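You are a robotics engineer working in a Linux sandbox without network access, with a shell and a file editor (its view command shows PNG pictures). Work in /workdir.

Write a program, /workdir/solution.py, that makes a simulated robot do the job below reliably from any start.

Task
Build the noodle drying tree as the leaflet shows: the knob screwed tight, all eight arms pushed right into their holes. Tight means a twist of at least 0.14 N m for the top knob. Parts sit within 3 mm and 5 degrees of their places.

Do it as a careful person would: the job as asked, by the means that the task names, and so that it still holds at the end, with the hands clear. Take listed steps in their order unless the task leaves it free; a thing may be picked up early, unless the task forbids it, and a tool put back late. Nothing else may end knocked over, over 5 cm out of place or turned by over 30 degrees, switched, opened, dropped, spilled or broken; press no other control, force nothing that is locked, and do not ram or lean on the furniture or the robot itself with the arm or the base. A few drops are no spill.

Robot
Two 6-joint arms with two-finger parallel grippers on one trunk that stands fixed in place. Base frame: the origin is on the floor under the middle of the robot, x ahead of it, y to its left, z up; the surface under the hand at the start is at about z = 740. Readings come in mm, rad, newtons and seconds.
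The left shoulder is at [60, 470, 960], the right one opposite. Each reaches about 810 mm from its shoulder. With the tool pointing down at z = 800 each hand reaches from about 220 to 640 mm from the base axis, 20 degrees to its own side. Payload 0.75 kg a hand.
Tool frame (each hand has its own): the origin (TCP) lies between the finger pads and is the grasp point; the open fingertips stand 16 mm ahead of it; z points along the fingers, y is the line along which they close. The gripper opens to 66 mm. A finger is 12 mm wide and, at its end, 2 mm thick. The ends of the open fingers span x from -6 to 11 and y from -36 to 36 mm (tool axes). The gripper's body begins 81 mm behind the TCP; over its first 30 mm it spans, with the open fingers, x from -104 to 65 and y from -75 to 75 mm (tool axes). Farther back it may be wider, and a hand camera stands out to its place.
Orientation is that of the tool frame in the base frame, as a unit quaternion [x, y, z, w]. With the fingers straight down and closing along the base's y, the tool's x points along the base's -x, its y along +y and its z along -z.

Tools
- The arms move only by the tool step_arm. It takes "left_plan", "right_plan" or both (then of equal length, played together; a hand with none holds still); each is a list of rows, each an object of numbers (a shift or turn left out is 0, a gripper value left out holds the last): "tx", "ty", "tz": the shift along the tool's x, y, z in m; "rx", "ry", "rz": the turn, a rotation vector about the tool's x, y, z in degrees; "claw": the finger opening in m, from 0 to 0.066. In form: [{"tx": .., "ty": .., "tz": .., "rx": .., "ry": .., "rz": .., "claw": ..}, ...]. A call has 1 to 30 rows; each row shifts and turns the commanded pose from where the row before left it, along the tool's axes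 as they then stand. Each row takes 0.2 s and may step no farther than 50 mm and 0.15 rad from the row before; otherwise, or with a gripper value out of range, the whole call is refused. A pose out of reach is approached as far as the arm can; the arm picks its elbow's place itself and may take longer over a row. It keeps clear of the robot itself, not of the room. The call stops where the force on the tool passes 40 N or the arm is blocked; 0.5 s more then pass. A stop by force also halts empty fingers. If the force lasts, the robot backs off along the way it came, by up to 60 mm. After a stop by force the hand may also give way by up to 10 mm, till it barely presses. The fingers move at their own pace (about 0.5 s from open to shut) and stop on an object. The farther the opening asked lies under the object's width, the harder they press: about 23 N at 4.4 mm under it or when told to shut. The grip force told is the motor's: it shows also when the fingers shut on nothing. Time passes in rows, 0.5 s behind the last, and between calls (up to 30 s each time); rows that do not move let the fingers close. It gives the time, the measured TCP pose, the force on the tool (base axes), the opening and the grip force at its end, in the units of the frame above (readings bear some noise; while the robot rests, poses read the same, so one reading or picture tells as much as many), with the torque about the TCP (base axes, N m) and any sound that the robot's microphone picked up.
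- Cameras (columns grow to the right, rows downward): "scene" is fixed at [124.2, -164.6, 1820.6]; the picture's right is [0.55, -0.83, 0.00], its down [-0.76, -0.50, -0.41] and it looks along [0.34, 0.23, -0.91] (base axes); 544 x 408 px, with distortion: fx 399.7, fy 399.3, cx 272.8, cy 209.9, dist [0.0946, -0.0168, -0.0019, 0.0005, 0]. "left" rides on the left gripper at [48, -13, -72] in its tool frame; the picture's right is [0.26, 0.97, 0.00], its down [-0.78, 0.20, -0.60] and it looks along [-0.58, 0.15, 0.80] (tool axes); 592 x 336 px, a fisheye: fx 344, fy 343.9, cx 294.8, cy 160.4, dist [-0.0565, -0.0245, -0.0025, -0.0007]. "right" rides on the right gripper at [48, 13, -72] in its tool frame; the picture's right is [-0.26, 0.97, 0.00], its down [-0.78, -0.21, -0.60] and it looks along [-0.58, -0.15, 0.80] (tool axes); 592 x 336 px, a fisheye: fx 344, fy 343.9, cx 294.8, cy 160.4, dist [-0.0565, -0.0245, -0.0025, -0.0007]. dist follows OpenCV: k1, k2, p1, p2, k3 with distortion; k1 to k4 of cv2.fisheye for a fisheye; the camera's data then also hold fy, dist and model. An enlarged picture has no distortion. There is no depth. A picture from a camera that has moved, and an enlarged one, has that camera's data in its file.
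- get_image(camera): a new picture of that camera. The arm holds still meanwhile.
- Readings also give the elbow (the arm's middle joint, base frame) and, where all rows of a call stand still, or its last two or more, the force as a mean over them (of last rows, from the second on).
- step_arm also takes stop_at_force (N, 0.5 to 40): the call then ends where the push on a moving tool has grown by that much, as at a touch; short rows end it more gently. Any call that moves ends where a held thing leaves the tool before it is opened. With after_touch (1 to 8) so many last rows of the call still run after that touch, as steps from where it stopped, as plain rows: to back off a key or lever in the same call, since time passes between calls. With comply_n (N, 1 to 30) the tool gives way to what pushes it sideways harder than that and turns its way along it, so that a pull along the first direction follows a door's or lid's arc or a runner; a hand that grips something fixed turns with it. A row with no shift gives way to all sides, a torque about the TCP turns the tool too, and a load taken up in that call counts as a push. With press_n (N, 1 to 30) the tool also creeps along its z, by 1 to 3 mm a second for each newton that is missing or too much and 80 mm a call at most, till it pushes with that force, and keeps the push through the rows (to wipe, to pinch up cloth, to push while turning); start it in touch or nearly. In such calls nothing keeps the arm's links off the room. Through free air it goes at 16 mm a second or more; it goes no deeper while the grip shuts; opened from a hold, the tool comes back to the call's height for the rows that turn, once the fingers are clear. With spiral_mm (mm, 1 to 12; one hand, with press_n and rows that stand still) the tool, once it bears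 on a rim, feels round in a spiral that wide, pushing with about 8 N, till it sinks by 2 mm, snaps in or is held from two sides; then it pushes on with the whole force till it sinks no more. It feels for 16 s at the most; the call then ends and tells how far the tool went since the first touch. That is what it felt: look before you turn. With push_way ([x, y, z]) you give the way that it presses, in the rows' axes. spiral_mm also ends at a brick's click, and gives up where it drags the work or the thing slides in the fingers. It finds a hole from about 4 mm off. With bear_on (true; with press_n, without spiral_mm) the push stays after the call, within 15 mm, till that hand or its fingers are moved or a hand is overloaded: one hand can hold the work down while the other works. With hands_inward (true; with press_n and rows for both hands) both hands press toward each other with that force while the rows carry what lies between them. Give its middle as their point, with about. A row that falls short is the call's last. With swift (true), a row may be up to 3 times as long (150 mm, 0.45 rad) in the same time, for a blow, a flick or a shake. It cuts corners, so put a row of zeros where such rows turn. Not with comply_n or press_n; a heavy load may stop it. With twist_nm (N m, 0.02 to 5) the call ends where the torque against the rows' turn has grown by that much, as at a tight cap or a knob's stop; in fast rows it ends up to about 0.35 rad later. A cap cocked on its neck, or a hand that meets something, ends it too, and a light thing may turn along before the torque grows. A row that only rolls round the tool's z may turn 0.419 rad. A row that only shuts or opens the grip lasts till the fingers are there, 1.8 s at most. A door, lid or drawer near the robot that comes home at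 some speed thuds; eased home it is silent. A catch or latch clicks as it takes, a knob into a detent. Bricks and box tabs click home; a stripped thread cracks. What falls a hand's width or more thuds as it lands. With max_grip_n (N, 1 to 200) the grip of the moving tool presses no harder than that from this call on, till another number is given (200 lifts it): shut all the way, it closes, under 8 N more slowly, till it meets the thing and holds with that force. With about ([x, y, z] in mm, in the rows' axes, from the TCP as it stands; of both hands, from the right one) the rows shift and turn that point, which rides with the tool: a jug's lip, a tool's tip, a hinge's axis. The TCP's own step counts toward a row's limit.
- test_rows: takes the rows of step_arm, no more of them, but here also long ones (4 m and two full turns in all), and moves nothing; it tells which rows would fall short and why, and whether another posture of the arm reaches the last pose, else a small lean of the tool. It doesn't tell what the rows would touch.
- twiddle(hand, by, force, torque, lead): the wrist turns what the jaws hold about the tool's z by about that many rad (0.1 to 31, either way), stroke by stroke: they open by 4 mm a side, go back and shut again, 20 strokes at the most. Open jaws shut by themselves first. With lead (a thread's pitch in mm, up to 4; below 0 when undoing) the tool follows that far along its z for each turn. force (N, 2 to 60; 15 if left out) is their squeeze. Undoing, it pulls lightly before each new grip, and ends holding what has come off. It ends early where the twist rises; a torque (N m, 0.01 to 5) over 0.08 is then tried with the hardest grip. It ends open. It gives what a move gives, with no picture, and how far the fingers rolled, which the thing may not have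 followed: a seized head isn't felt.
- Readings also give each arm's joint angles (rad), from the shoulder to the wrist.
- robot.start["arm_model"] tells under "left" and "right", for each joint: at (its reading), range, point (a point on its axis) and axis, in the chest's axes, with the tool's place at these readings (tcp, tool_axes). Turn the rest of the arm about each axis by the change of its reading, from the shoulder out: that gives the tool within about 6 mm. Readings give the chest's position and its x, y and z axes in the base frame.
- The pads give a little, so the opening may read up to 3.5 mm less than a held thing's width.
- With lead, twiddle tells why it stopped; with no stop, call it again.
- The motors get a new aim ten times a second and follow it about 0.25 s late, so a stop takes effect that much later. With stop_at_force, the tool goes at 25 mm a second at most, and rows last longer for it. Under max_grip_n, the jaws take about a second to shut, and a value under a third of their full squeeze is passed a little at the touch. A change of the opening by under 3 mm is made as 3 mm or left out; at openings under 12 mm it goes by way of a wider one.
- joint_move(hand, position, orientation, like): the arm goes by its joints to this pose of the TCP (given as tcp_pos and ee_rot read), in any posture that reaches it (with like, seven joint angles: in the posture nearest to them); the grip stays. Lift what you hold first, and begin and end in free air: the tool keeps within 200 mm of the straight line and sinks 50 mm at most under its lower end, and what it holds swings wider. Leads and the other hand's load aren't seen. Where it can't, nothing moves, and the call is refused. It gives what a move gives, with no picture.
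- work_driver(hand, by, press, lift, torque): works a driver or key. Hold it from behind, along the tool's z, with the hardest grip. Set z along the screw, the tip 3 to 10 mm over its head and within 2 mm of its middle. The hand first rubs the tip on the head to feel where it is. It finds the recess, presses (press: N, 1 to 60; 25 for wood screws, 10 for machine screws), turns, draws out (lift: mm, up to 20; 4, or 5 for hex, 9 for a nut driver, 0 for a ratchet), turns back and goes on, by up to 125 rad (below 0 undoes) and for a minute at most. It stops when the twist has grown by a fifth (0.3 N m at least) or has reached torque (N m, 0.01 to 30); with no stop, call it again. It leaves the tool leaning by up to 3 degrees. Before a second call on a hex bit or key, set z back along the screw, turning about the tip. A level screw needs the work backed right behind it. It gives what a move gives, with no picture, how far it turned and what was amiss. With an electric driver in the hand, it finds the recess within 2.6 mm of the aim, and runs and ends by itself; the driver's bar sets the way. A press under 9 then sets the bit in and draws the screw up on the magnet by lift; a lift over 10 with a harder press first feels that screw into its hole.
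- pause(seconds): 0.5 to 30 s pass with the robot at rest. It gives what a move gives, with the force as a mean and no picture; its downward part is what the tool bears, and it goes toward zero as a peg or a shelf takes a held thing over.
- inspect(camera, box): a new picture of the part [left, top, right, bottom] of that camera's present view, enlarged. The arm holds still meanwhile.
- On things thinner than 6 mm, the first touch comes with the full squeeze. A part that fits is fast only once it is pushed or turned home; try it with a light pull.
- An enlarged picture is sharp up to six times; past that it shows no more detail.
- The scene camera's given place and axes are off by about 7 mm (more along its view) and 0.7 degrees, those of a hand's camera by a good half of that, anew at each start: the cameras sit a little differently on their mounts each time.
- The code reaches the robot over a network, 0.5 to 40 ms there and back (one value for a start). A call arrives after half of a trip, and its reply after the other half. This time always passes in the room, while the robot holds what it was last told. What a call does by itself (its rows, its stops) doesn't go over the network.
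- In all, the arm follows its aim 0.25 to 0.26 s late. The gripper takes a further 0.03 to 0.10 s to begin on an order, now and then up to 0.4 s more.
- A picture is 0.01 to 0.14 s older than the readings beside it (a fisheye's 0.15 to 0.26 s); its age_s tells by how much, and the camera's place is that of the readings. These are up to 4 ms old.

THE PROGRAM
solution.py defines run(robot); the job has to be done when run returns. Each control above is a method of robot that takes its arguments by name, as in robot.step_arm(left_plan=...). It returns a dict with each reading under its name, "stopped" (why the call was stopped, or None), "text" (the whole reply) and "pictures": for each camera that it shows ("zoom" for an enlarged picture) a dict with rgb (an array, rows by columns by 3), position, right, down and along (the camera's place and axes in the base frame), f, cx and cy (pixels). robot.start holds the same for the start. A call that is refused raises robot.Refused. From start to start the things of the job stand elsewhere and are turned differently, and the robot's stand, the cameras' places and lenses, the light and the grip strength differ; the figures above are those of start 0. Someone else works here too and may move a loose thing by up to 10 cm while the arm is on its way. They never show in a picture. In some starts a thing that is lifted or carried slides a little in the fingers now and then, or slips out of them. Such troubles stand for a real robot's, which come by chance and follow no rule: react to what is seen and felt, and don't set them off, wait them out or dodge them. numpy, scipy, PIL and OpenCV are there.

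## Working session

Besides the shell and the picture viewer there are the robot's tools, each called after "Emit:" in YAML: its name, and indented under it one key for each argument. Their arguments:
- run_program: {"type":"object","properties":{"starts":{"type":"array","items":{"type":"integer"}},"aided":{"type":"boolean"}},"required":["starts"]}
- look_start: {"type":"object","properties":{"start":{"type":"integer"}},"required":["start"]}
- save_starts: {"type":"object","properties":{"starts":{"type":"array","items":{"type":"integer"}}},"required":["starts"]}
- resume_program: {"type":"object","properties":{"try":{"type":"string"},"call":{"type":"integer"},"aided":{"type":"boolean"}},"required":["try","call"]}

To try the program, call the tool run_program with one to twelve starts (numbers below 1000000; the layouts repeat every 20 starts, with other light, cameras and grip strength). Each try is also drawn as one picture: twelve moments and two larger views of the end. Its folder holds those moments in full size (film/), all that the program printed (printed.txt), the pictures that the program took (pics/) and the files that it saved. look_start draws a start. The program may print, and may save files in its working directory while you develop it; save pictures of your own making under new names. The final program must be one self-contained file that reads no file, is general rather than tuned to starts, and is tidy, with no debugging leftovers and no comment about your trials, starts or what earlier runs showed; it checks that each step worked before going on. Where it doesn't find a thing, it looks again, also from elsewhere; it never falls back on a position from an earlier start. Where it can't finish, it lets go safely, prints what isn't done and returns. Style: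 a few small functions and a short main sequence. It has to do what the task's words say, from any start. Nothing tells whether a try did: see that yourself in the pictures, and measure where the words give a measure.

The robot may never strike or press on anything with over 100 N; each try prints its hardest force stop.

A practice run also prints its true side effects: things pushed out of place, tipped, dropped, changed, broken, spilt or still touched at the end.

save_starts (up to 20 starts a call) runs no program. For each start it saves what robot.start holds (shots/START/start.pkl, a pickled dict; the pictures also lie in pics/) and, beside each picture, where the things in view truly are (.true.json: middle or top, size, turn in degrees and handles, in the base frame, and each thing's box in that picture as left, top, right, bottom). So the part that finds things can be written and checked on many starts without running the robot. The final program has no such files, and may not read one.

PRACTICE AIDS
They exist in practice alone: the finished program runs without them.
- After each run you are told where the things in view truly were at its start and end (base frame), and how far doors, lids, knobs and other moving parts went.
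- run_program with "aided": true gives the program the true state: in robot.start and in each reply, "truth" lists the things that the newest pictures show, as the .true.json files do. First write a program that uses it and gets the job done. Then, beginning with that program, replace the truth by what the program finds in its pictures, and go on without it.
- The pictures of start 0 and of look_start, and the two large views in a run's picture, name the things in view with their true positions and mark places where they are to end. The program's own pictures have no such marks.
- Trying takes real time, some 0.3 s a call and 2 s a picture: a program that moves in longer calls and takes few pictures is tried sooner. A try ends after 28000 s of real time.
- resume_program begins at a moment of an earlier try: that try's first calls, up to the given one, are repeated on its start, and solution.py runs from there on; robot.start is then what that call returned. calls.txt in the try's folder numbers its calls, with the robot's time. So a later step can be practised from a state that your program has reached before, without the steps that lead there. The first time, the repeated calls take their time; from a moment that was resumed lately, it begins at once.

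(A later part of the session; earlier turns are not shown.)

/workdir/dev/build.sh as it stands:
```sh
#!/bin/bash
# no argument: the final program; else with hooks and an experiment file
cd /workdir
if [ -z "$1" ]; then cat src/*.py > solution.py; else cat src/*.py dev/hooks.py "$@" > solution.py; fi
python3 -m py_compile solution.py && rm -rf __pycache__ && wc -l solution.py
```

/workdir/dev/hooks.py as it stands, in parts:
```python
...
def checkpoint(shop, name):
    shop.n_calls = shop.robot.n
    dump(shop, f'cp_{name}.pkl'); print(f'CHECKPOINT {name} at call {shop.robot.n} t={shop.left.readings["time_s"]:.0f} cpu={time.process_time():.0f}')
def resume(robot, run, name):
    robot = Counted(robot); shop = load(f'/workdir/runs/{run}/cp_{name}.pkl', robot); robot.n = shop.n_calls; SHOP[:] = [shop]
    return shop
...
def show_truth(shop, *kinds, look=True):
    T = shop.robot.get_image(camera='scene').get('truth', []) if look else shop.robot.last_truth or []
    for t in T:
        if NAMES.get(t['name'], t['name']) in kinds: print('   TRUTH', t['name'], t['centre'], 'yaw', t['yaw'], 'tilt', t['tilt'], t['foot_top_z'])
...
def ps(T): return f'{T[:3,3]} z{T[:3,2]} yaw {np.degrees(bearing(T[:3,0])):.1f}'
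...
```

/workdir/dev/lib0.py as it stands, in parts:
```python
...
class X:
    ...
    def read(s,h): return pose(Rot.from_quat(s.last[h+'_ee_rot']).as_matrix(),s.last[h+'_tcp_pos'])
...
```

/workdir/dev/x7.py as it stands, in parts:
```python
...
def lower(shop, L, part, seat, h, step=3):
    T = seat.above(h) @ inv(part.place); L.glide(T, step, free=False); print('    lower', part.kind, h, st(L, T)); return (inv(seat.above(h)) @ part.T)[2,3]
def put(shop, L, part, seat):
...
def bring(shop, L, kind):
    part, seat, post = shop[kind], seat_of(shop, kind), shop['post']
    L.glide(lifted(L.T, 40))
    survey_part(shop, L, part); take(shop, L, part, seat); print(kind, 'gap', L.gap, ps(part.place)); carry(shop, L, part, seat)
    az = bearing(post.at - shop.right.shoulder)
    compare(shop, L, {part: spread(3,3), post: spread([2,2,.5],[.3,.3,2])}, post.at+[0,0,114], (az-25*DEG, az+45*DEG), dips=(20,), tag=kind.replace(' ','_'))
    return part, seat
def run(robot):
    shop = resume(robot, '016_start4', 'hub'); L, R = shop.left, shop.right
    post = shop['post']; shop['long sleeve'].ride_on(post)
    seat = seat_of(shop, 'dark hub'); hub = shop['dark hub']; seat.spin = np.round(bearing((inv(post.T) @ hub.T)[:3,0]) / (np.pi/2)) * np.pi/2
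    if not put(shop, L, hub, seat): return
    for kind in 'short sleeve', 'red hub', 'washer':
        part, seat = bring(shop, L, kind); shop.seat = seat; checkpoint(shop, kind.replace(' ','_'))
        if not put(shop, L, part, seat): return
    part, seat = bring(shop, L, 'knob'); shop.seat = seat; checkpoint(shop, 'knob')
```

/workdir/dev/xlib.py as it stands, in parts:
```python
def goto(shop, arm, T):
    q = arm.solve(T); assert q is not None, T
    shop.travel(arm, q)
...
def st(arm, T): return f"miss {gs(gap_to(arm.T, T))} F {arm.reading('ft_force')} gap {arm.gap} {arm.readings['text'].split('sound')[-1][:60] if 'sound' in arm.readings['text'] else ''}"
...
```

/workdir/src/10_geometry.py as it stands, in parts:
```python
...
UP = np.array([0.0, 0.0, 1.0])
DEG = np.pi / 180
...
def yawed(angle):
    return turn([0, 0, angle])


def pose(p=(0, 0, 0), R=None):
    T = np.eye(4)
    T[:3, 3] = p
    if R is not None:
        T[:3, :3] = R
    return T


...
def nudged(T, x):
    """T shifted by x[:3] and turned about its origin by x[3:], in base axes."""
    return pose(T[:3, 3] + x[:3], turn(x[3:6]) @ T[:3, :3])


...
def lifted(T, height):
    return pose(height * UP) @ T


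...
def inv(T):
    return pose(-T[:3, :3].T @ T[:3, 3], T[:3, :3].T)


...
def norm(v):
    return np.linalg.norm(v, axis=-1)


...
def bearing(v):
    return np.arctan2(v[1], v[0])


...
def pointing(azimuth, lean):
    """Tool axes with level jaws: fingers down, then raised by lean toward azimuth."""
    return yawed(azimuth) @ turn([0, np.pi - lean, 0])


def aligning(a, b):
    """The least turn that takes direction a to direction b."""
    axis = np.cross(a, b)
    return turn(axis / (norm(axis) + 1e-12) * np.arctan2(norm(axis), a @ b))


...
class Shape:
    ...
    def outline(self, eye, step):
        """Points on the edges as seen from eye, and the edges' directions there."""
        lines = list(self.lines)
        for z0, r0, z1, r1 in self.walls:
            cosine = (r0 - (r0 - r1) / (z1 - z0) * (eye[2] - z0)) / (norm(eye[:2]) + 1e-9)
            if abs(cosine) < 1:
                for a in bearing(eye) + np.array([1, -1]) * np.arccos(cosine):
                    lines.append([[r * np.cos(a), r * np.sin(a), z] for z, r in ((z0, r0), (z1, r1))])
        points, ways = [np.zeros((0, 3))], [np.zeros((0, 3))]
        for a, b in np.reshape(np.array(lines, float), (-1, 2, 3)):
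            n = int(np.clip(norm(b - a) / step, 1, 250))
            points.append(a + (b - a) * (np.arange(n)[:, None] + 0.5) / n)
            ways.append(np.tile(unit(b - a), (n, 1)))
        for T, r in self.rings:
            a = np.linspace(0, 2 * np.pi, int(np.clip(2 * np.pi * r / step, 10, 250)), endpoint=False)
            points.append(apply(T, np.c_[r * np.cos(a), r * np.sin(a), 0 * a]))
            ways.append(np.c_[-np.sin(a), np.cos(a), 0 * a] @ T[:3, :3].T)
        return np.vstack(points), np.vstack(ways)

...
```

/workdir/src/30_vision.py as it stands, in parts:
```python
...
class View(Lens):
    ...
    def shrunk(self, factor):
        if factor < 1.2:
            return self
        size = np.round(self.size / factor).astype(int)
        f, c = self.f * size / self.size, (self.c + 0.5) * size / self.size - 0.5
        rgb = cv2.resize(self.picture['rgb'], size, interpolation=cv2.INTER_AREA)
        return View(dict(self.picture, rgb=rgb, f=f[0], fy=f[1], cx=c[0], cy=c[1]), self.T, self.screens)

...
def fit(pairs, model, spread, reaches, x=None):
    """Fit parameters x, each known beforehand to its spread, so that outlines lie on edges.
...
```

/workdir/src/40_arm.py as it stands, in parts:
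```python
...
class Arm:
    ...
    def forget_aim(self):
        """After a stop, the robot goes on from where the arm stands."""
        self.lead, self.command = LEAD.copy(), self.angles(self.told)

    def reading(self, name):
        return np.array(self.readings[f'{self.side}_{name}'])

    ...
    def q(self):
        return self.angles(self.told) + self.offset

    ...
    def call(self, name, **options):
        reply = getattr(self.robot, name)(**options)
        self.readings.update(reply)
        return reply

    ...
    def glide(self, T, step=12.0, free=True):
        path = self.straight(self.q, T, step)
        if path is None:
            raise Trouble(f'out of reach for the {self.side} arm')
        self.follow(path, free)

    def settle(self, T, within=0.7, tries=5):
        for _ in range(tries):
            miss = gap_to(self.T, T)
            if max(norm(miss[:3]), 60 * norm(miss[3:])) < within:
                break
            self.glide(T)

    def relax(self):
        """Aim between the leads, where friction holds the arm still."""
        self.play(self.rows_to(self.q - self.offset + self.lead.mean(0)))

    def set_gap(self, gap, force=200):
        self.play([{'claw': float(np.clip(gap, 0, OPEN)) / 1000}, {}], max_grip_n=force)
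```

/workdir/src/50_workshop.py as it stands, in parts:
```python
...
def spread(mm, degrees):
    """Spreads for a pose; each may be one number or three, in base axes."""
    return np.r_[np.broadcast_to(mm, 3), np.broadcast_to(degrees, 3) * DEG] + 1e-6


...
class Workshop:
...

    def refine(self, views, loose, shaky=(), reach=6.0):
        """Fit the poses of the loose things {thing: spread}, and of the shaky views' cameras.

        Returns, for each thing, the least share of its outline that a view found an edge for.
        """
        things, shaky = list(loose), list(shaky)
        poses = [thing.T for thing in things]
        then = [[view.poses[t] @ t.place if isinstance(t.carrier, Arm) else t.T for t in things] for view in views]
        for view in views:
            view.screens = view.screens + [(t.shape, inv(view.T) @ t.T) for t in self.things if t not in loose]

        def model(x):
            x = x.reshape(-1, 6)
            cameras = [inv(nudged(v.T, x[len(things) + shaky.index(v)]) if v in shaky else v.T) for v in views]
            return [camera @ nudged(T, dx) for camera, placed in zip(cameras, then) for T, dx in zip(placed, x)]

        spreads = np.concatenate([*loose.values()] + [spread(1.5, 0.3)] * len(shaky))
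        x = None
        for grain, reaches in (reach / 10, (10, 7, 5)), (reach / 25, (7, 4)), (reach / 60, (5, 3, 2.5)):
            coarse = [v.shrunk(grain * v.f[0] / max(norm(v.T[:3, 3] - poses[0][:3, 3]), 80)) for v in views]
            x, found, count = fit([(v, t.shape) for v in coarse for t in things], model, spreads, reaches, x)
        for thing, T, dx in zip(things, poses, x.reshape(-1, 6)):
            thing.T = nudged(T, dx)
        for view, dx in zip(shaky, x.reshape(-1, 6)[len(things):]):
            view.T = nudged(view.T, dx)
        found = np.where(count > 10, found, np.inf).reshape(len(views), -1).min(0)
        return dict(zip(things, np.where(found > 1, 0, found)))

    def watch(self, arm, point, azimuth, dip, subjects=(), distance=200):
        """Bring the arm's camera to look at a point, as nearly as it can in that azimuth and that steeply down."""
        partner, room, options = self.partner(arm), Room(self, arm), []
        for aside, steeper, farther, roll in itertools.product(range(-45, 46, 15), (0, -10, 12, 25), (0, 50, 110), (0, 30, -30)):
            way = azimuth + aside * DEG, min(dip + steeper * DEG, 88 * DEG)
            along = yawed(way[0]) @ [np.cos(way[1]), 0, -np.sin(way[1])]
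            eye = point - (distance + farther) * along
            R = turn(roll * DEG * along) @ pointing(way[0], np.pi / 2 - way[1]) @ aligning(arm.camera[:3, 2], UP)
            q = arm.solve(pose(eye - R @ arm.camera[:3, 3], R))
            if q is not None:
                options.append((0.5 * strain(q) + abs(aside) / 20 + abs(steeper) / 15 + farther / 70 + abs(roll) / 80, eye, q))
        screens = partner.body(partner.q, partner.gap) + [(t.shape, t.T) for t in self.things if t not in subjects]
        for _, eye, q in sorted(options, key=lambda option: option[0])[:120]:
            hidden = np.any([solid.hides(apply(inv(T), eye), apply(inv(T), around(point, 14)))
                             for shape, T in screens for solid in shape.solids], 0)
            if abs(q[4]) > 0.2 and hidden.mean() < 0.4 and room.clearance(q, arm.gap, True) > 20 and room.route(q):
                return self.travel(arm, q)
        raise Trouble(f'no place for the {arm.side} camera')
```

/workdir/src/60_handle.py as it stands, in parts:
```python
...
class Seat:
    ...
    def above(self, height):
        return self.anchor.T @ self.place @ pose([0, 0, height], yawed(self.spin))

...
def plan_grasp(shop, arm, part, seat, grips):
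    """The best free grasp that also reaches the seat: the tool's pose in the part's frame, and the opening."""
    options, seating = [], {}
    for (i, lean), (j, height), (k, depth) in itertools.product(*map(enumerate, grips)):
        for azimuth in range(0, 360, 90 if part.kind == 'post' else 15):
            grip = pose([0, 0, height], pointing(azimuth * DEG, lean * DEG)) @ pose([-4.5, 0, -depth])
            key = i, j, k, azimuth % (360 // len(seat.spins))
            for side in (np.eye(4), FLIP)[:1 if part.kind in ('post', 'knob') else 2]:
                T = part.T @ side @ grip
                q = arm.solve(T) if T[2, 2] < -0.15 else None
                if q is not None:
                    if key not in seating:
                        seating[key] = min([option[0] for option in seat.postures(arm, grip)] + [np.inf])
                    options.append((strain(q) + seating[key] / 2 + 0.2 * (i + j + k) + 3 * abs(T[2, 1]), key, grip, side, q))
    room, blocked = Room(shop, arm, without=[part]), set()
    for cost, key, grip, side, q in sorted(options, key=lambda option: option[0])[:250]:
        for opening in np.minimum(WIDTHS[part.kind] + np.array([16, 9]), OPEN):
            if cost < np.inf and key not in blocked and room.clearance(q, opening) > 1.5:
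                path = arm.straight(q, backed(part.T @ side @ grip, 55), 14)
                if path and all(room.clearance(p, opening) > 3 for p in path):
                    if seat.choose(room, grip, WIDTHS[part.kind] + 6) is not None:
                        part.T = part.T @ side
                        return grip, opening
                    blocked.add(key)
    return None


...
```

View /tmp/a.png

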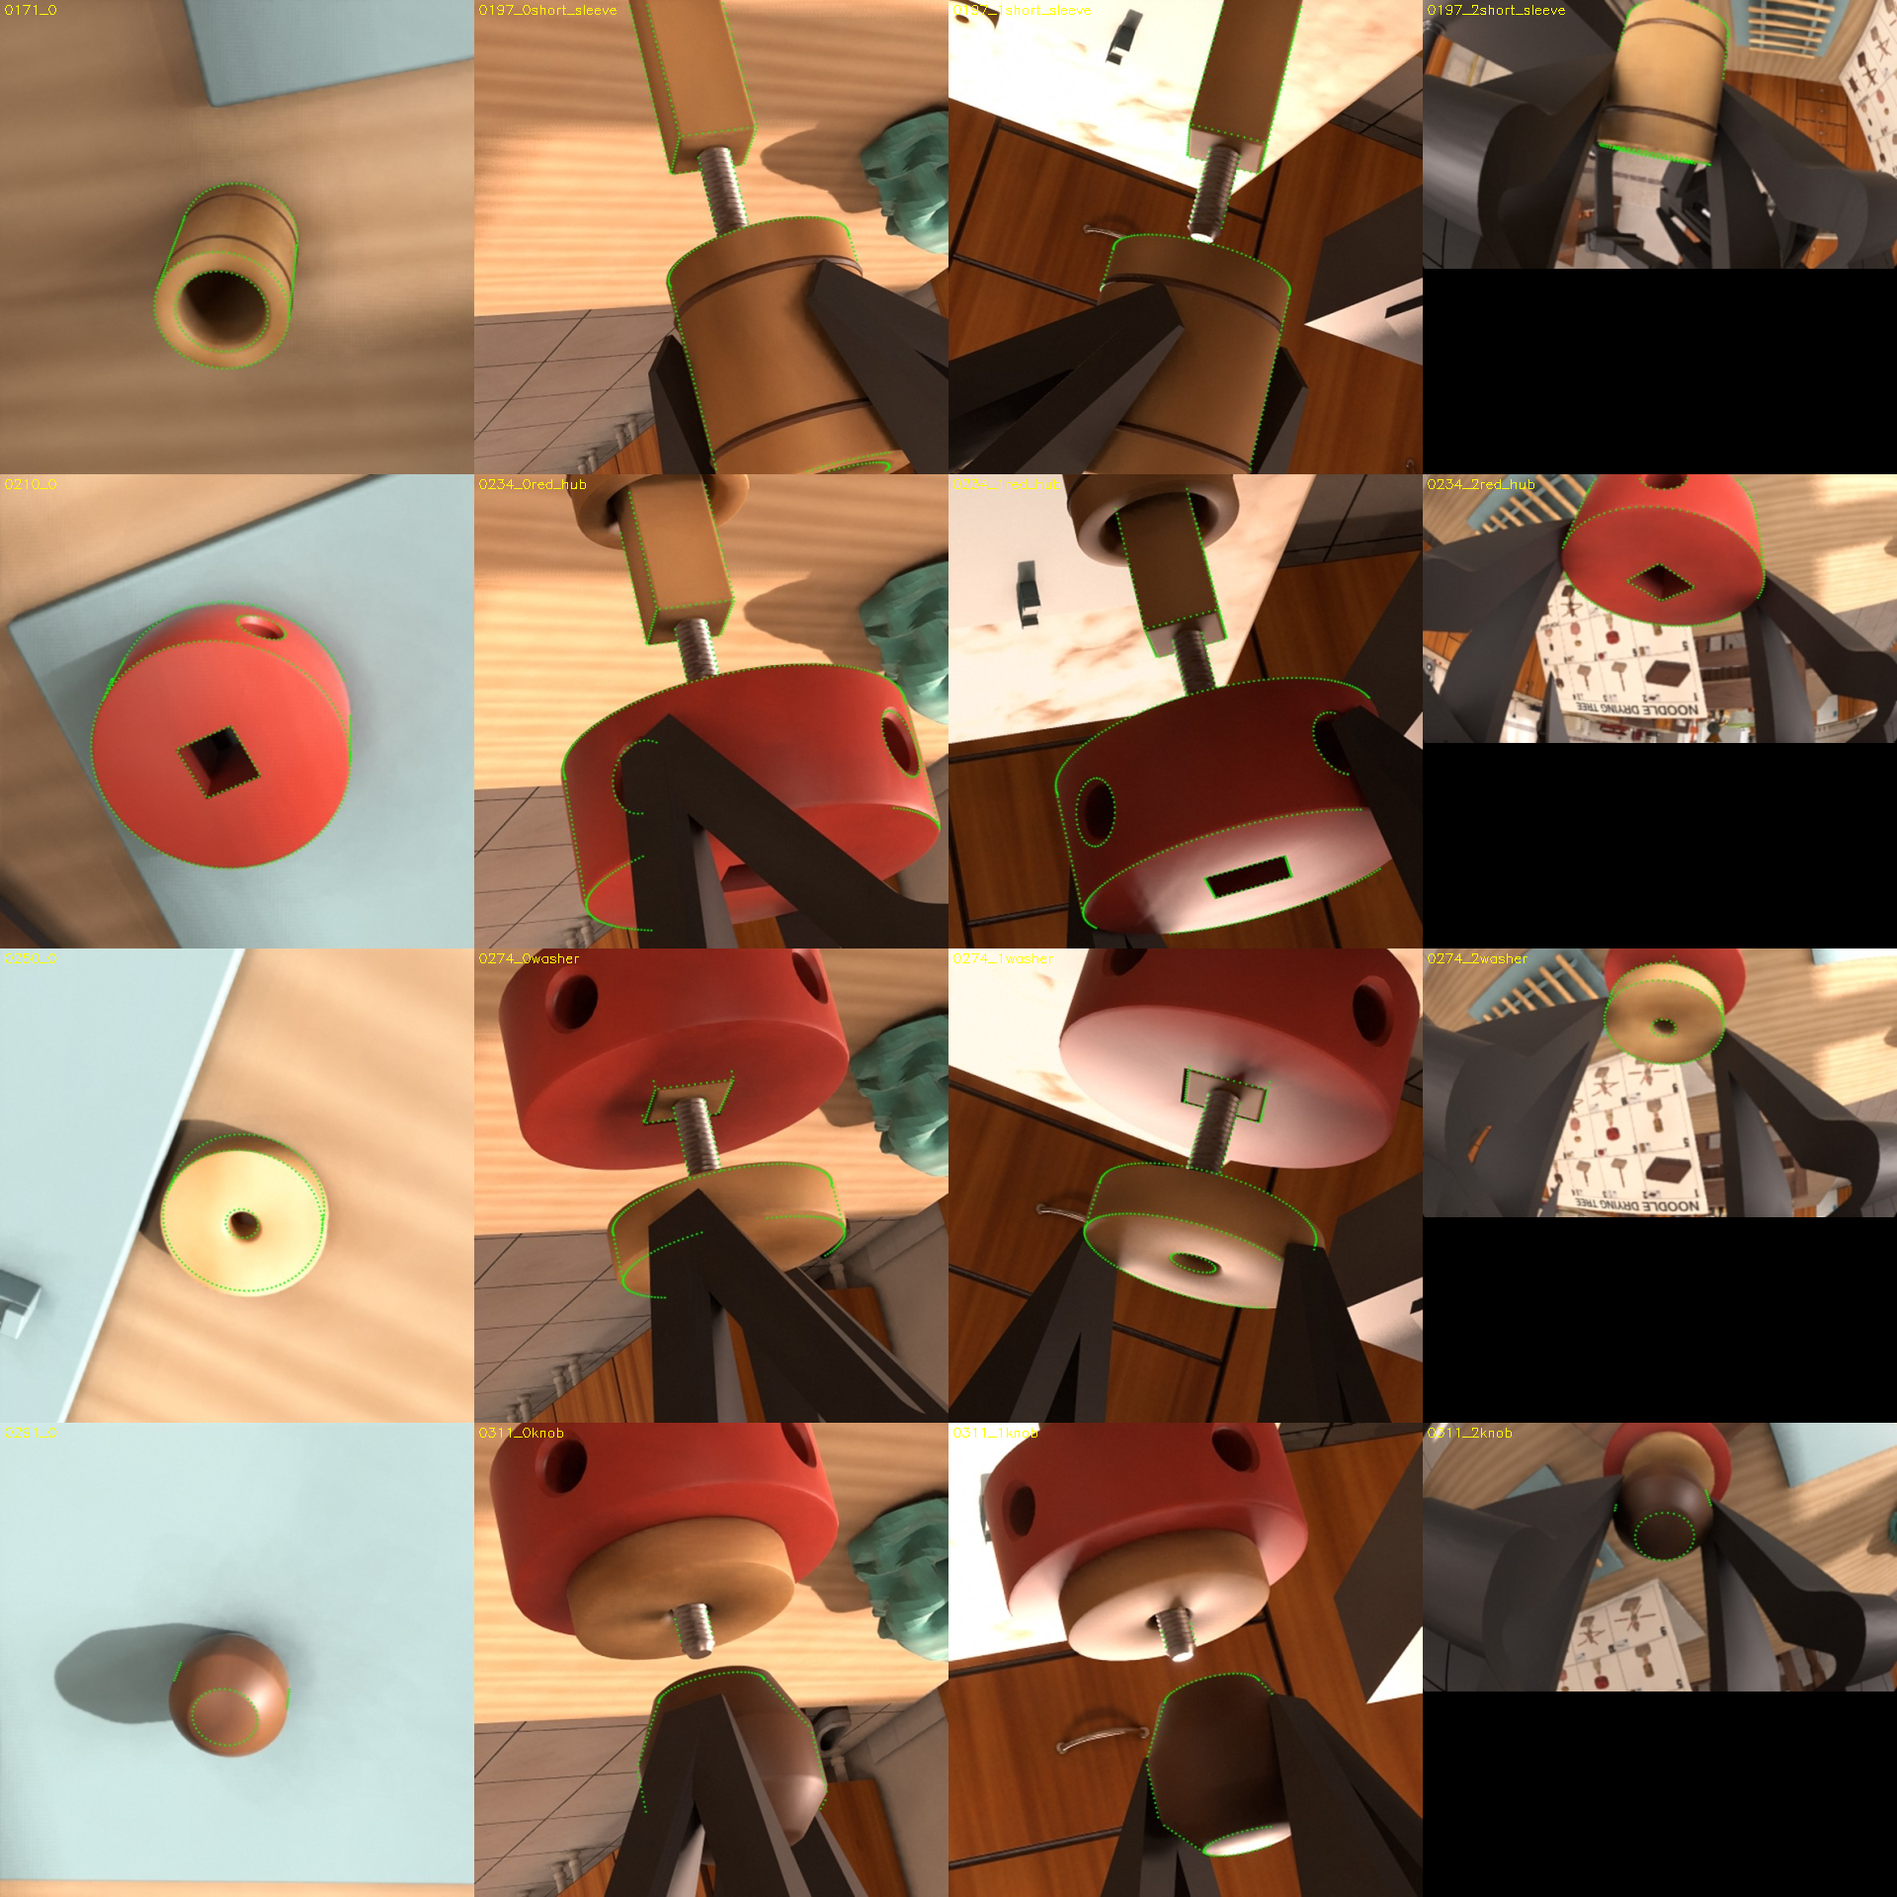

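```bash
cd /workdir; python3 - <<'E'
s=open('src/10_geometry.py').read()
a=s.index("        lines = list(self.lines)\n"); b=s.index("        points, ways = [np.zeros((0, 3))]")
s=s[:a]+'''        lines, limbs = list(self.lines), []
        for z0, r0, z1, r1 in self.walls:
            cosine = (r0 - (r0 - r1) / (z1 - z0) * (eye[2] - z0)) / (norm(eye[:2]) + 1e-9)
            limb = np.arccos(np.clip(cosine, -1, 1))
            if limbs and limbs[-1][0] == (z0, r0) and abs(limb - limbs[-1][1]) > 0.01:
                arc = np.linspace(limbs[-1][1], limb, int(abs(limb - limbs[-1][1]) * 8) + 2)
                spans = [[(a, z0, r0), (b, z0, r0)] for a, b in zip(arc, arc[1:])]
            else:
                spans = []
            spans += [[(limb, z0, r0), (limb, z1, r1)]] * int(abs(cosine) < 1)
            lines += [[yawed(bearing(eye) + side * a) @ [r, 0, z] for a, z, r in span] for span in spans for side in (1, -1)]
            limbs.append(((z1, r1), limb))
'''+s[b:]
open('src/10_geometry.py','w').write(s)

s=open('src/50_workshop.py').read()
a=s.index("    def refine(self"); b=s.index("    def watch(self")
s=s[:a]+'''    def refine(self, views, loose, shaky=(), reach=6.0):
        """Fit the poses of the loose things {thing: spread}, carriers first, and of the shaky views' cameras.

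        Returns, for each thing, the least share of its outline that a view found an edge for.
        """
        things, shaky = list(loose), list(shaky)
        poses = [thing.T for thing in things]
        then = [[view.poses[t] @ t.place if isinstance(t.carrier, Arm) else t.T for t in things] for view in views]
        for view in views:
            view.screens = view.screens + [(t.shape, inv(view.T) @ t.T) for t in self.things if t not in loose]

        def moved(placed, x):
            shifts = {}
            for thing, T, dx in zip(things, placed, x.reshape(-1, 6)):
                shifts[thing] = shifts.get(thing.carrier, np.eye(4)) @ nudged(T, dx) @ inv(T)
            return [shifts[thing] @ T for thing, T in zip(things, placed)]

        def model(x):
            sway = dict(zip(shaky, x.reshape(-1, 6)[len(things):]))
            cameras = [inv(nudged(view.T, sway[view]) if view in sway else view.T) for view in views]
            return [camera @ T for camera, placed in zip(cameras, then) for T in moved(placed, x)]

        spreads = np.concatenate([*loose.values()] + [spread(1.5, 0.3)] * len(shaky))
        x = None
        for grain, reaches in (reach / 10, (10, 7, 5)), (reach / 25, (7, 4)), (reach / 60, (5, 3, 2.5)):
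            coarse = [v.shrunk(grain * v.f[0] / max(norm(v.T[:3, 3] - poses[0][:3, 3]), 80)) for v in views]
            x, found, count = fit([(v, t.shape) for v in coarse for t in things], model, spreads, reaches, x)
        for thing, T in zip(things, moved(poses, x)):
            thing.T = T
        for view, dx in zip(shaky, x.reshape(-1, 6)[len(things):]):
            view.T = nudged(view.T, dx)
        found = np.where(count > 10, found, np.inf).reshape(len(views), -1).min(0)
        return dict(zip(things, np.where(found > 1, 0, found)))

'''+s[b:]
open('src/50_workshop.py','w').write(s)
s=open('src/60_handle.py').read()
s=s.replace("@ pose([-4.5, 0, -depth])","@ pose([-4.5 * (lean > 0), 0, -depth])")
open('src/60_handle.py','w').write(s)
s=open('dev/x7.py').read()
s=s[:s.index('def run(')].replace("{part: spread(3,3), post: spread([2,2,.5],[.3,.3,2])}","{part: spread(3,3), **tree(shop)}")
s+='''def tree(shop):
    post = shop['post']
    return {post: spread([2,2,1],[.3,.3,2]), **{t: spread([1,1,.5], 0) if 'hub' not in t.kind else spread(.2,[0,0,1]) for t in shop.things if t.carrier is post and t.kind != 'dowel'}}
'''
open('dev/x7lib.py','w').write(s)
E
cat > dev/x8.py <<'E'
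def txt(r): return r['text'][:r['text'].index('time_s')] if 'time_s' in r['text'] else r['text'][:400]
def run(robot):
    shop = resume(robot, '019_start4', 'washer'); L, R = shop.left, shop.right
    if not put(shop, L, shop['washer'], shop.seat): return
    part, seat = bring(shop, L, 'knob'); shop.seat = seat; checkpoint(shop, 'knob')
    T = seat.above(seat.entry + 3) @ inv(part.place); L.glide(T, 6); L.settle(T, .6); print('    entry', st(L, T))
    for h in (0, -2, -4): lower(shop, L, part, seat, seat.entry + h, 1.5); show_truth(shop, 'knob', 'post')
    for k in range(4):
        r = L.call('twiddle', hand='left', by=12.0, lead=1.0, torque=0.2, force=15); print(r['text']); print(ps(L.T)); show_truth(shop, 'knob', 'post', 'base')
E
dev/build.sh dev/xlib.py dev/x7lib.py dev/x8.py
```

```text
1076 solution.py
```

Emit:
resume_program:
  try: "019_start4"
  call: 274
  aided: true

```text
start 4: the program ran to its end; ended at 559 s after 60 calls; force stops 0; side effects: none; picture: runs/020_start4/film.png
truly, at the start (base frame, mm): weighted tree base middle [475.0, 81.0, 756.0], turned -72.0 degrees; square post middle [438.0, 475.0, 765.0], turned -90.0 degrees; long sleeve middle [534.0, 373.0, 798.0], turned 19.0 degrees; dark hub middle [347.0, 398.0, 760.0], turned -56.0 degrees; short sleeve middle [603.0, 213.0, 760.0], turned -155.0 degrees; red hub middle [347.0, 259.0, 760.0], turned -84.0 degrees; thick washer middle [457.0, 528.0, 744.0], turned 23.0 degrees; dowel arm middle [478.0, -88.0, 762.0], turned 1.0 degrees; dowel arm middle [479.0, -123.0, 762.0], turned 1.0 degrees; dowel arm middle [479.0, -158.0, 762.0], turned 1.0 degrees; dowel arm middle [480.0, -193.0, 762.0], turned 1.0 degrees; dowel arm middle [481.0, -228.0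, 762.0], turned 1.0 degrees; dowel arm middle [481.0, -263.0, 762.0], turned 1.0 degrees; dowel arm middle [482.0, -298.0, 762.0], turned 1.0 degrees; dowel arm middle [482.0, -333.0, 762.0], turned 1.0 degrees; top knob middle [487.0, 323.0, 762.0], turned -6.0 degrees
truly, at the end (base frame, mm): weighted tree base middle [396.0, 96.0, 756.0], turned -72.0 degrees; square post middle [396.0, 95.0, 863.0], turned -162.0 degrees; long sleeve middle [396.0, 95.0, 822.0], turned -23.0 degrees; dark hub middle [396.0, 95.0, 884.0], turned -73.0 degrees; short sleeve middle [396.0, 95.0, 916.0], turned 48.0 degrees; red hub middle [396.0, 95.0, 948.0], turned 18.0 degrees; thick washer middle [396.0, 94.0, 965.0], turned -105.0 degrees; dowel arm middle [478.0, -88.0, 762.0], turned 1.0 degrees; dowel arm middle [479.0, -123.0, 762.0], turned 1.0 degrees; dowel arm middle [479.0, -158.0, 762.0], turned 1.0 degrees; dowel arm middle [480.0, -193.0, 762.0], turned 1.0 degrees; dowel arm middle [481.0, -228.0, 762.0], turned 1.0 degrees; dowel arm middle [481.0, -263.0, 762.0], turned 1.0 degrees; dowel arm middle [482.0, -298.0, 762.0], turned 1.0 degrees; dowel arm middle [482.0, -333.0, 762.0], turned 1.0 degrees; top knob middle [396.0, 95.0, 990.0], turned 172.0 degrees
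ed tree base [396.0, 96.0, 756.0] yaw -72.0 tilt 0 [740.0, 772.0]
   TRUTH square post [396.0, 95.0, 863.0] yaw -162.0 tilt 0 [748.0, 977.0]
   TRUTH top knob [396.0, 95.0, 990.0] yaw 172.0 tilt 0 [975.0, 1004.0]
time_s: 556.7
left_tcp_pos: [396.4, 94.6, 1025.6]
left_ee_rot: [0.927, -0.372, -0.004, -0.033]
left_ft_force: [-2.7, 1.9, -0.8]
left_mean force: [-2.28, 2.5, -0.7]
left_moment: [-0.03, -0.07, 0.0]
left_finger_gap: 0.0
left_grip_force: 5.8
left_joint angles: [0.862, 0.583, 0.0, 0.829, -0.056, 1.765, -3.053]
left_elbow: [200.1, 306.9, 1178.0]
right_tcp_pos: [442.4, -101.9, 1047.8]
right_ee_rot: [0.797, -0.532, -0.261, -0.118]
right_ft_force: [4.7, 3.6, 2.2]
right_mean force: [4.99, 3.02, 2.29]
right_moment: [-0.09, 0.11, 0.06]
right_finger_gap: 66.1
right_grip_force: 0.1
right_joint angles: [0.559, 0.621, 0.0, 0.798, 0.585, 1.698, -1.323]
right_elbow: [249.1, -352.1, 1169.1]
chest position: [0.1, -0.0, 959.9]
chest axes: [[1.0, 0.0, 0.0], [0.0, 1.0, 0.0], [0.0, 0.0, 1.0]]
fingers rolled: 0.0
strokes: 0
stopped: the jaws are shut, and hold nothing
[ 397.22   93.26 1025.66] z[ 0.03  0.06 -1.  ] yaw -42.8
   TRUTH weighted tree base [396.0, 96.0, 756.0] yaw -72.0 tilt 0 [740.0, 772.0]
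   TRUTH square post [396.0, 95.0, 863.0] yaw -162.0 tilt 0 [748.0, 977.0]
   TRUTH top knob [396.0, 95.0, 990.0] yaw 172.0 tilt 0 [975.0, 1004.0]
time_s: 558.8
left_tcp_pos: [396.4, 94.6, 1025.5]
left_ee_rot: [0.927, -0.372, -0.004, -0.033]
left_ft_force: [-2.0, 2.5, -0.5]
left_mean force: [-2.17, 2.35, -0.74]
left_moment: [-0.01, -0.09, 0.04]
left_finger_gap: 0.0
left_grip_force: 6.1
left_joint angles: [0.862, 0.583, 0.0, 0.829, -0.056, 1.765, -3.053]
left_elbow: [200.1, 306.9, 1178.0]
right_tcp_pos: [442.4, -101.9, 1047.7]
right_ee_rot: [0.797, -0.532, -0.261, -0.118]
right_ft_force: [3.3, 2.3, 1.6]
right_mean force: [4.35, 2.79, 1.82]
right_moment: [-0.08, 0.11, 0.09]
right_finger_gap: 66.1
right_grip_force: 0.0
right_joint angles: [0.559, 0.621, 0.0, 0.798, 0.585, 1.698, -1.323]
right_elbow: [249.1, -352.1, 1169.1]
chest position: [0.1, -0.0, 959.9]
chest axes: [[1.0, 0.0, 0.0], [0.0, 1.0, 0.0], [0.0, 0.0, 1.0]]
fingers rolled: 0.0
strokes: 0
stopped: the jaws are shut, and hold nothing
[ 397.22   93.26 1025.56] z[ 0.03  0.06 -1.  ] yaw -42.8
   TRUTH weighted tree base [396.0, 96.0, 756.0] yaw -72.0 tilt 0 [740.0, 772.0]
   TRUTH square post [396.0, 95.0, 863.0] yaw -162.0 tilt 0 [748.0, 977.0]
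   TRUTH top knob [396.0, 95.0, 990.0] yaw 172.0 tilt 0 [975.0, 1004.0]
```

```bash
cd /workdir; grep -v -E "^(right_|chest|left_elbow|left_mean)" runs/020_start4/printed.txt | head -70; tail -15 runs/020_start4/calls.txt
```

```text
    entry miss [ 0.62  1.09 -0.1 ] [0.18 0.01 0.03] F [ 1.5 -1.9  5.6] gap 38.4 
    lower washer 8.0 miss [-0.21 -0.74  1.9 ] [ 0.07 -0.09 -0.22] F [-0.1 -1.4  3.5] gap 38.4 
   TRUTH square post [396.0, 95.0, 863.0] yaw -163.0 tilt 0 [748.0, 977.0]
   TRUTH thick washer [396.0, 94.0, 971.0] yaw -103.0 tilt 0 [966.0, 975.0]
    lower washer -2 miss [-0.33  1.31 -1.62] [ 0.41  0.16 -0.16] F [ 3.4 -3.2  9.4] gap 38.4 
   TRUTH square post [396.0, 95.0, 863.0] yaw -163.0 tilt 1 [748.0, 977.0]
   TRUTH thick washer [396.0, 93.0, 965.0] yaw -103.0 tilt 0 [960.0, 969.0]
  look knob 0.22675148373979467 [0.75 0.74 0.25] [-0.11 -0.15 -0.02]
knob gap 28.8 [ 0.27 -0.8   9.68] z[-0.  0. -1.] yaw 165.0
   holder [ 394.79   95.54 1008.8 ] observer az 35.0
   holder [ 394.99   95.64 1009.11] observer az 105.0
    knob 0.34 [-0.14  0.58  2.07] [-4.32  0.03 -0.18] [ 394.09   95.92 1001.49] z[0.01 0.06 1.  ] yaw -27.1
    post 0.57 [ 3.29 -0.76  0.63] [-0.02 -0.49 -0.32] [396.31  96.92 864.9 ] z[-0.   -0.02  1.  ] yaw -72.5
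    long sleeve 0.00 [ 3.61 -0.77  0.63] [-0.02 -0.49 -0.32] [396.49  96.01 826.01] z[-0.   -0.02  1.  ] yaw -0.4
    dark hub 0.00 [ 3.1  -0.8   0.63] [-0.02 -0.49 -0.32] [396.23  96.55 886.4 ] z[-0.   -0.02  1.  ] yaw -72.5
    short sleeve 0.00 [ 2.96 -0.72  0.63] [-0.02 -0.49 -0.32] [396.24  96.13 918.4 ] z[-0.   -0.02  1.  ] yaw 47.5
    red hub 0.42 [ 2.97 -0.6   0.88] [-0.02 -0.49 -0.42] [396.4   95.76 950.64] z[-0.   -0.02  1.  ] yaw 17.4
    washer 0.30 [ 1.81 -0.64 -0.74] [-0.02 -0.49 -0.32] [395.32  95.45 966.52] z[-0.   -0.02  1.  ] yaw -102.5
CHECKPOINT knob at call 314 t=493 cpu=2
    entry miss [1.42 0.16 3.49] [-0.16 -0.3   0.18] F [-3.8  2.8 -4.7] gap 28.8 
    lower knob 7.0 miss [ 1.13 -0.19  0.19] [ 0.01 -0.48  0.02] F [ 0.5 -1.  -4.8] gap 28.8 
   TRUTH square post [395.0, 95.0, 863.0] yaw -162.0 tilt 1 [749.0, 978.0]
   TRUTH top knob [395.0, 94.0, 991.0] yaw -30.0 tilt 1 [976.0, 1005.0]
    lower knob 5.0 miss [ 1.54  0.94 -2.22] [ 0.03 -0.13  0.3 ] F [ 8.  -9.6  1.3] gap 28.8 
   TRUTH square post [395.0, 94.0, 863.0] yaw -163.0 tilt 1 [749.0, 978.0]
   TRUTH top knob [394.0, 93.0, 991.0] yaw -30.0 tilt 1 [976.0, 1006.0]
    lower knob 3.0 miss [ 0.35  1.07 -3.23] [ 0.33 -0.01  0.3 ] F [ 6.6 -9.9  1.6] gap 28.8 
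   TRUTH square post [396.0, 94.0, 863.0] yaw -163.0 tilt 1 [748.0, 977.0]
   TRUTH top knob [395.0, 93.0, 990.0] yaw -30.0 tilt 1 [975.0, 1005.0]
time_s: 552.5
left_tcp_pos: [396.3, 94.6, 1025.8]
left_ee_rot: [0.927, -0.372, -0.003, -0.033]
left_ft_force: [-2.3, 2.4, -0.2]
left_moment: [-0.04, -0.1, -0.02]
left_finger_gap: 0.0
left_grip_force: 5.9
left_joint angles: [0.862, 0.583, 0.0, 0.829, -0.058, 1.765, -3.053]
fingers rolled: 2.793
strokes: 2
stopped: the grip shut on nothing
[ 397.12   93.26 1025.86] z[ 0.03  0.06 -1.  ] yaw -42.8
   TRUTH weighted tree base [396.0, 96.0, 756.0] yaw -72.0 tilt 0 [740.0, 772.0]
   TRUTH square post [396.0, 95.0, 863.0] yaw -162.0 tilt 0 [748.0, 977.0]
   TRUTH top knob [396.0, 95.0, 990.0] yaw 172.0 tilt 0 [975.0, 1004.0]
time_s: 554.6
left_tcp_pos: [396.4, 94.6, 1025.7]
left_ee_rot: [0.927, -0.372, -0.003, -0.033]
left_ft_force: [-3.2, 2.5, -0.4]
left_moment: [-0.04, -0.11, 0.01]
left_finger_gap: 0.0
left_grip_force: 6.1
left_joint angles: [0.862, 0.583, 0.0, 0.829, -0.056, 1.765, -3.053]
fingers rolled: 0.0
strokes: 0
stopped: the jaws are shut, and hold nothing
[ 397.22   93.26 1025.76] z[ 0.03  0.06 -1.  ] yaw -42.8
   TRUTH weighted tree base [396.0, 96.0, 756.0] yaw -72.0 tilt 0 [740.0, 772.0]
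   TRUTH square post [396.0, 95.0, 863.0] yaw -162.0 tilt 0 [748.0, 977.0]
   TRUTH top knob [396.0, 95.0, 990.0] yaw 172.0 tilt 0 [975.0, 1004.0]
time_s: 556.7
left_tcp_pos: [396.4, 94.6, 1025.6]
left_ee_rot: [0.927, -0.372, -0.004, -0.033]
left_ft_force: [-2.7, 1.9, -0.8]
left_moment: [-0.03, -0.07, 0.0]
left_finger_gap: 0.0
left_grip_force: 5.8
left_joint angles: [0.862, 0.583, 0.0, 0.829, -0.056, 1.765, -3.053]
fingers rolled: 0.0
strokes: 0
stopped: the jaws are shut, and hold nothing
320 501.4 s step_arm
321 502.7 s step_arm
322 502.7 s get_image
323 504.1 s step_arm
324 504.1 s get_image
325 505.9 s step_arm
326 505.9 s get_image
327 552.5 s twiddle
328 552.6 s get_image
329 554.6 s twiddle
330 554.6 s get_image
331 556.7 s twiddle
332 556.7 s get_image
333 558.8 s twiddle
334 558.8 s get_image
```

View /workdir/runs/020_start4/film.png

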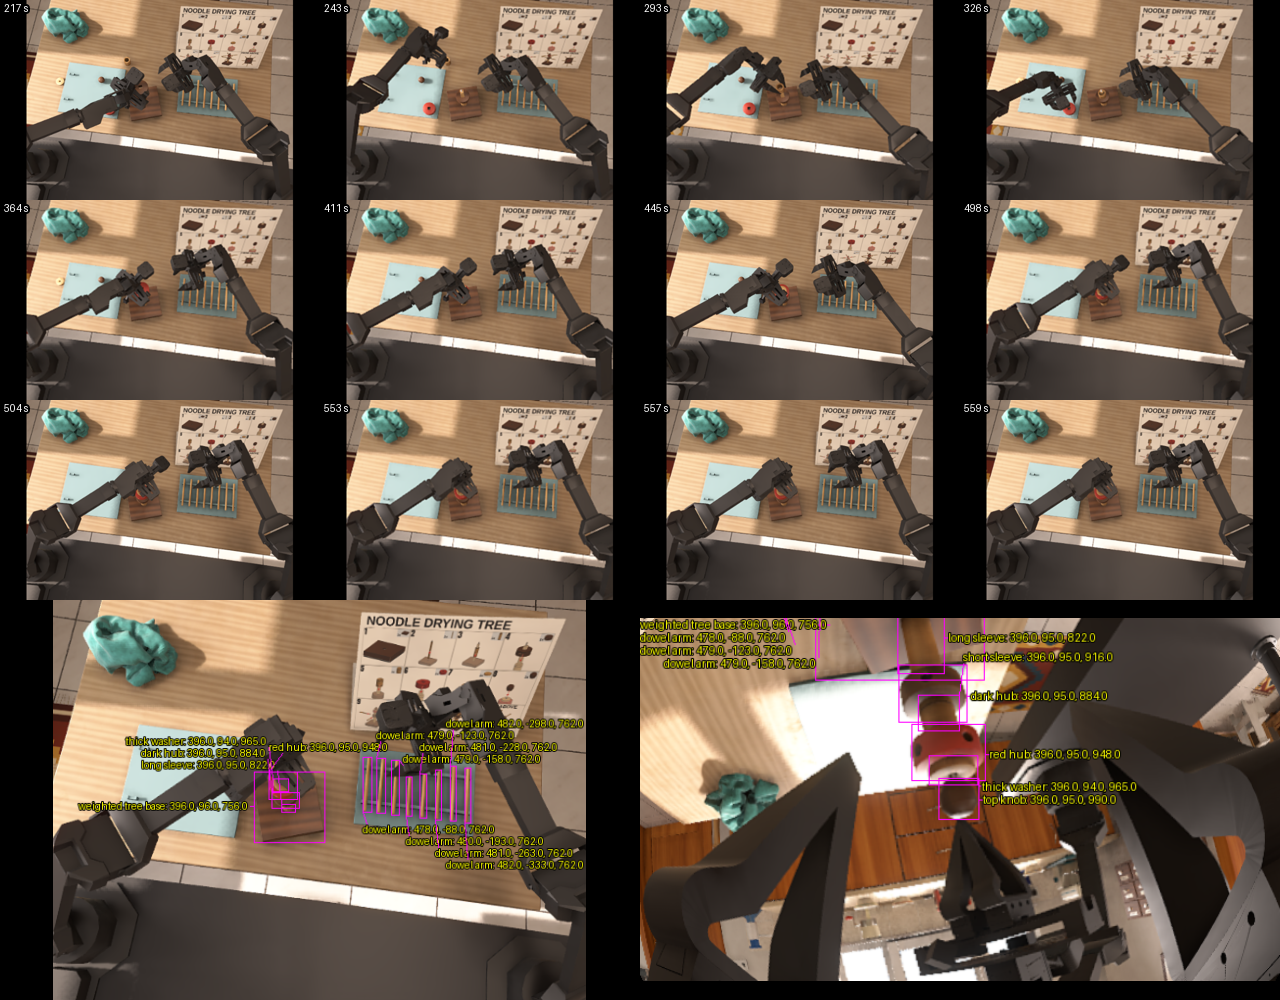

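```bash
cd /workdir
cat > dev/x9.py <<'E'
def run(robot):
    shop = resume(robot, '020_start4', 'knob'); L, R = shop.left, shop.right
    part, seat, post = shop['knob'], shop.seat, shop['post']
    part.T = pose(part.at, aligning(part.axis, -L.T[:3,2]) @ part.T[:3,:3])
    post.T = pose(post.at + post.axis*114 - UP*114, aligning(post.axis, UP) @ post.T[:3,:3])
    T = seat.above(seat.entry + 3) @ inv(part.place); L.glide(T, 3); L.settle(T, .6); print('    entry', st(L, T))
    for h in (0, -3): lower(shop, L, part, seat, seat.entry + h, 1.5); show_truth(shop, 'knob', 'post')
    goto(shop, R, pose([330,-330,1000], pointing(.3,0)))
    def info(tag): print(tag, 'pos', L.T[:3,3], 'q5 %.2f lag %.2f' % (L.q[5], np.degrees(L.command+L.offset-L.q)[5]), 'M', L.reading('moment'), 'F', L.reading('ft_force'), L.gap, L.reading('grip_force'), L.readings['stopped'], L.readings['text'].split('chest axes')[-1][60:160].replace('\n',' '))
    def roll(to, rate=0.4, **o):
        c = L.command.copy(); n = int(abs(to - c[5]) / rate) + 1; d = (to - c[5]) / n
        r = L.call('step_arm', left_plan=[dict(rz=float(-d / DEG))]*n, **o); c[5] = to; L.command = c
        if r['stopped']: L.forget_aim()
        return r['stopped']
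    info('start'); L.relax(); z0 = L.T[2,3]; P = L.T[:3,3]
    for k in range(9):
        for to in np.arange(L.q[5] - 1.4, -3.0, -1.4):
            s = roll(to, 0.25, twist_nm=0.2); info(' turn')
            if s: break
        show_truth(shop, 'knob', 'post', 'base')
        if s: break
        L.set_gap(40); roll(2.8)
        z0 -= 0.9; T = pose([P[0], P[1], z0], L.T[:3,:3]); L.settle(T, 0.8, 3); L.relax(); L.set_gap(0); info('regrip')
    checkpoint(shop, 'tight')
    for k in range(4):
        s = roll(L.command[5] - 0.05, 0.03); info(' more')
    show_truth(shop, 'knob', 'post', 'base')
    L.set_gap(45); L.glide(lifted(L.T, 60)); show_truth(shop, 'knob', 'post', 'base')
E
dev/build.sh dev/xlib.py dev/x7lib.py dev/x9.py
```

```text
1095 solution.py
```

Emit:
resume_program:
  try: "020_start4"
  call: 314
  aided: true

```text
start 4: the program ran to its end; ended at 634 s after 102 calls; force stops 0; side effects: none; picture: runs/021_start4/film.png
truly, at the start (base frame, mm): weighted tree base middle [475.0, 81.0, 756.0], turned -72.0 degrees; square post middle [438.0, 475.0, 765.0], turned -90.0 degrees; long sleeve middle [534.0, 373.0, 798.0], turned 19.0 degrees; dark hub middle [347.0, 398.0, 760.0], turned -56.0 degrees; short sleeve middle [603.0, 213.0, 760.0], turned -155.0 degrees; red hub middle [347.0, 259.0, 760.0], turned -84.0 degrees; thick washer middle [457.0, 528.0, 744.0], turned 23.0 degrees; dowel arm middle [478.0, -88.0, 762.0], turned 1.0 degrees; dowel arm middle [479.0, -123.0, 762.0], turned 1.0 degrees; dowel arm middle [479.0, -158.0, 762.0], turned 1.0 degrees; dowel arm middle [480.0, -193.0, 762.0], turned 1.0 degrees; dowel arm middle [481.0, -228.0, 762.0], turned 1.0 degrees; dowel arm middle [481.0,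 -263.0, 762.0], turned 1.0 degrees; dowel arm middle [482.0, -298.0, 762.0], turned 1.0 degrees; dowel arm middle [482.0, -333.0, 762.0], turned 1.0 degrees; top knob middle [487.0, 323.0, 762.0], turned -6.0 degrees
truly, at the end (base frame, mm): weighted tree base middle [396.0, 96.0, 756.0], turned -72.0 degrees; long sleeve middle [396.0, 95.0, 822.0], turned -25.0 degrees; dark hub middle [395.0, 95.0, 884.0], turned -75.0 degrees; red hub middle [395.0, 95.0, 948.0], turned 15.0 degrees; thick washer middle [396.0, 94.0, 965.0], turned -110.0 degrees; dowel arm middle [478.0, -88.0, 762.0], turned 1.0 degrees; dowel arm middle [479.0, -123.0, 762.0], turned 1.0 degrees; dowel arm middle [479.0, -158.0, 762.0], turned 1.0 degrees; dowel arm middle [480.0, -193.0, 762.0], turned 1.0 degrees; dowel arm middle [481.0, -228.0, 762.0], turned 1.0 degrees; dowel arm middle [481.0, -263.0, 762.0], turned 1.0 degrees; dowel arm middle [482.0, -298.0, 762.0], turned 1.0 degrees; dowel arm middle [482.0, -333.0, 762.0], turned 1.0 degrees; top knob middle [395.0, 95.0, 984.0], turned -29.0 degrees; dowel board middle [480.0, -211.0, 751.0], turned -89.0 degrees; hub board middle [435.0, 360.0, 751.0], turned -90.0 degrees
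ilt 0 [740.0, 772.0]
   TRUTH square post [395.0, 95.0, 864.0] yaw -164.0 tilt 1 [750.0, 979.0]
   TRUTH top knob [394.0, 94.0, 987.0] yaw 15.0 tilt 1 [973.0, 1002.0]
regrip pos [397.16  95.48 994.75] q5 2.81 lag -0.13 M [ 0.14  0.06 -0.02] F [  8.5 -10.    3.9] 28.6 33.0 None 
 turn pos [396.26  95.48 994.84] q5 1.44 lag -0.74 M [-0.05  0.04  0.06] F [-3.1  2.9 -0.2] 28.6 33.5 None 
 turn pos [395.76  95.28 994.94] q5 0.04 lag -0.79 M [0.02 0.22 0.05] F [-2.5  3.   0.6] 28.6 33.1 None 
 turn pos [396.36  95.58 994.84] q5 -1.36 lag -0.52 M [0.25 0.36 0.  ] F [ 8.2 -8.6  5.3] 28.0 32.6 None 
 turn pos [396.76  95.28 994.75] q5 -2.77 lag -0.36 M [-0.21 -0.23  0.1 ] F [-1.9  2.1  0.8] 27.7 32.9 None 
   TRUTH weighted tree base [396.0, 96.0, 756.0] yaw -72.0 tilt 0 [740.0, 772.0]
   TRUTH square post [395.0, 95.0, 863.0] yaw -164.0 tilt 0 [748.0, 978.0]
   TRUTH top knob [394.0, 95.0, 985.0] yaw 50.0 tilt 0 [970.0, 1000.0]
regrip pos [395.76  96.08 991.53] q5 2.81 lag -0.19 M [0.1  0.07 0.01] F [ 1.3 -2.5  0.2] 28.6 33.3 None 
 turn pos [395.86  96.38 991.43] q5 1.46 lag 0.00 M [-0.05  0.15  0.12] F [ 0.5 -0.6  0.1] 28.6 32.6 stopped in row 6 (left hand): the torque grew by the amount asked; the commanded pose is now the measured one d in row 6 (left hand): the torque grew by the amount asked; the commanded pose is now the measured 
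   TRUTH weighted tree base [396.0, 96.0, 756.0] yaw -72.0 tilt 0 [740.0, 772.0]
   TRUTH square post [395.0, 95.0, 863.0] yaw -165.0 tilt 1 [748.0, 977.0]
   TRUTH top knob [394.0, 95.0, 984.0] yaw -27.0 tilt 1 [970.0, 999.0]
CHECKPOINT tight at call 408 t=626 cpu=1
 more pos [395.96  96.68 991.52] q5 1.43 lag -0.82 M [0.   0.21 0.32] F [-0.9 -0.4  0.5] 28.6 32.9 None 
 more pos [396.86  97.19 991.53] q5 1.38 lag -1.25 M [0.03 0.21 0.34] F [ 3.1 -2.7  1.9] 28.6 33.1 None 
 more pos [397.06  97.38 991.53] q5 1.34 lag -1.33 M [-0.04  0.09  0.37] F [-1.6  2.5 -0.1] 28.6 32.7 None 
 more pos [397.36  96.58 991.33] q5 1.28 lag -0.91 M [-0.01 -0.09  0.32] F [ 4.5 -4.   2.7] 28.8 33.0 None 
   TRUTH weighted tree base [396.0, 96.0, 756.0] yaw -72.0 tilt 0 [740.0, 772.0]
   TRUTH square post [395.0, 96.0, 863.0] yaw -166.0 tilt 0 [748.0, 977.0]
   TRUTH top knob [395.0, 95.0, 984.0] yaw -31.0 tilt 0 [970.0, 999.0]
   TRUTH weighted tree base [396.0, 96.0, 756.0] yaw -72.0 tilt 0 [740.0, 772.0]
   TRUTH square post [396.0, 95.0, 863.0] yaw -164.0 tilt 0 [748.0, 977.0]
   TRUTH top knob [395.0, 95.0, 984.0] yaw -29.0 tilt 0 [970.0, 999.0]
```

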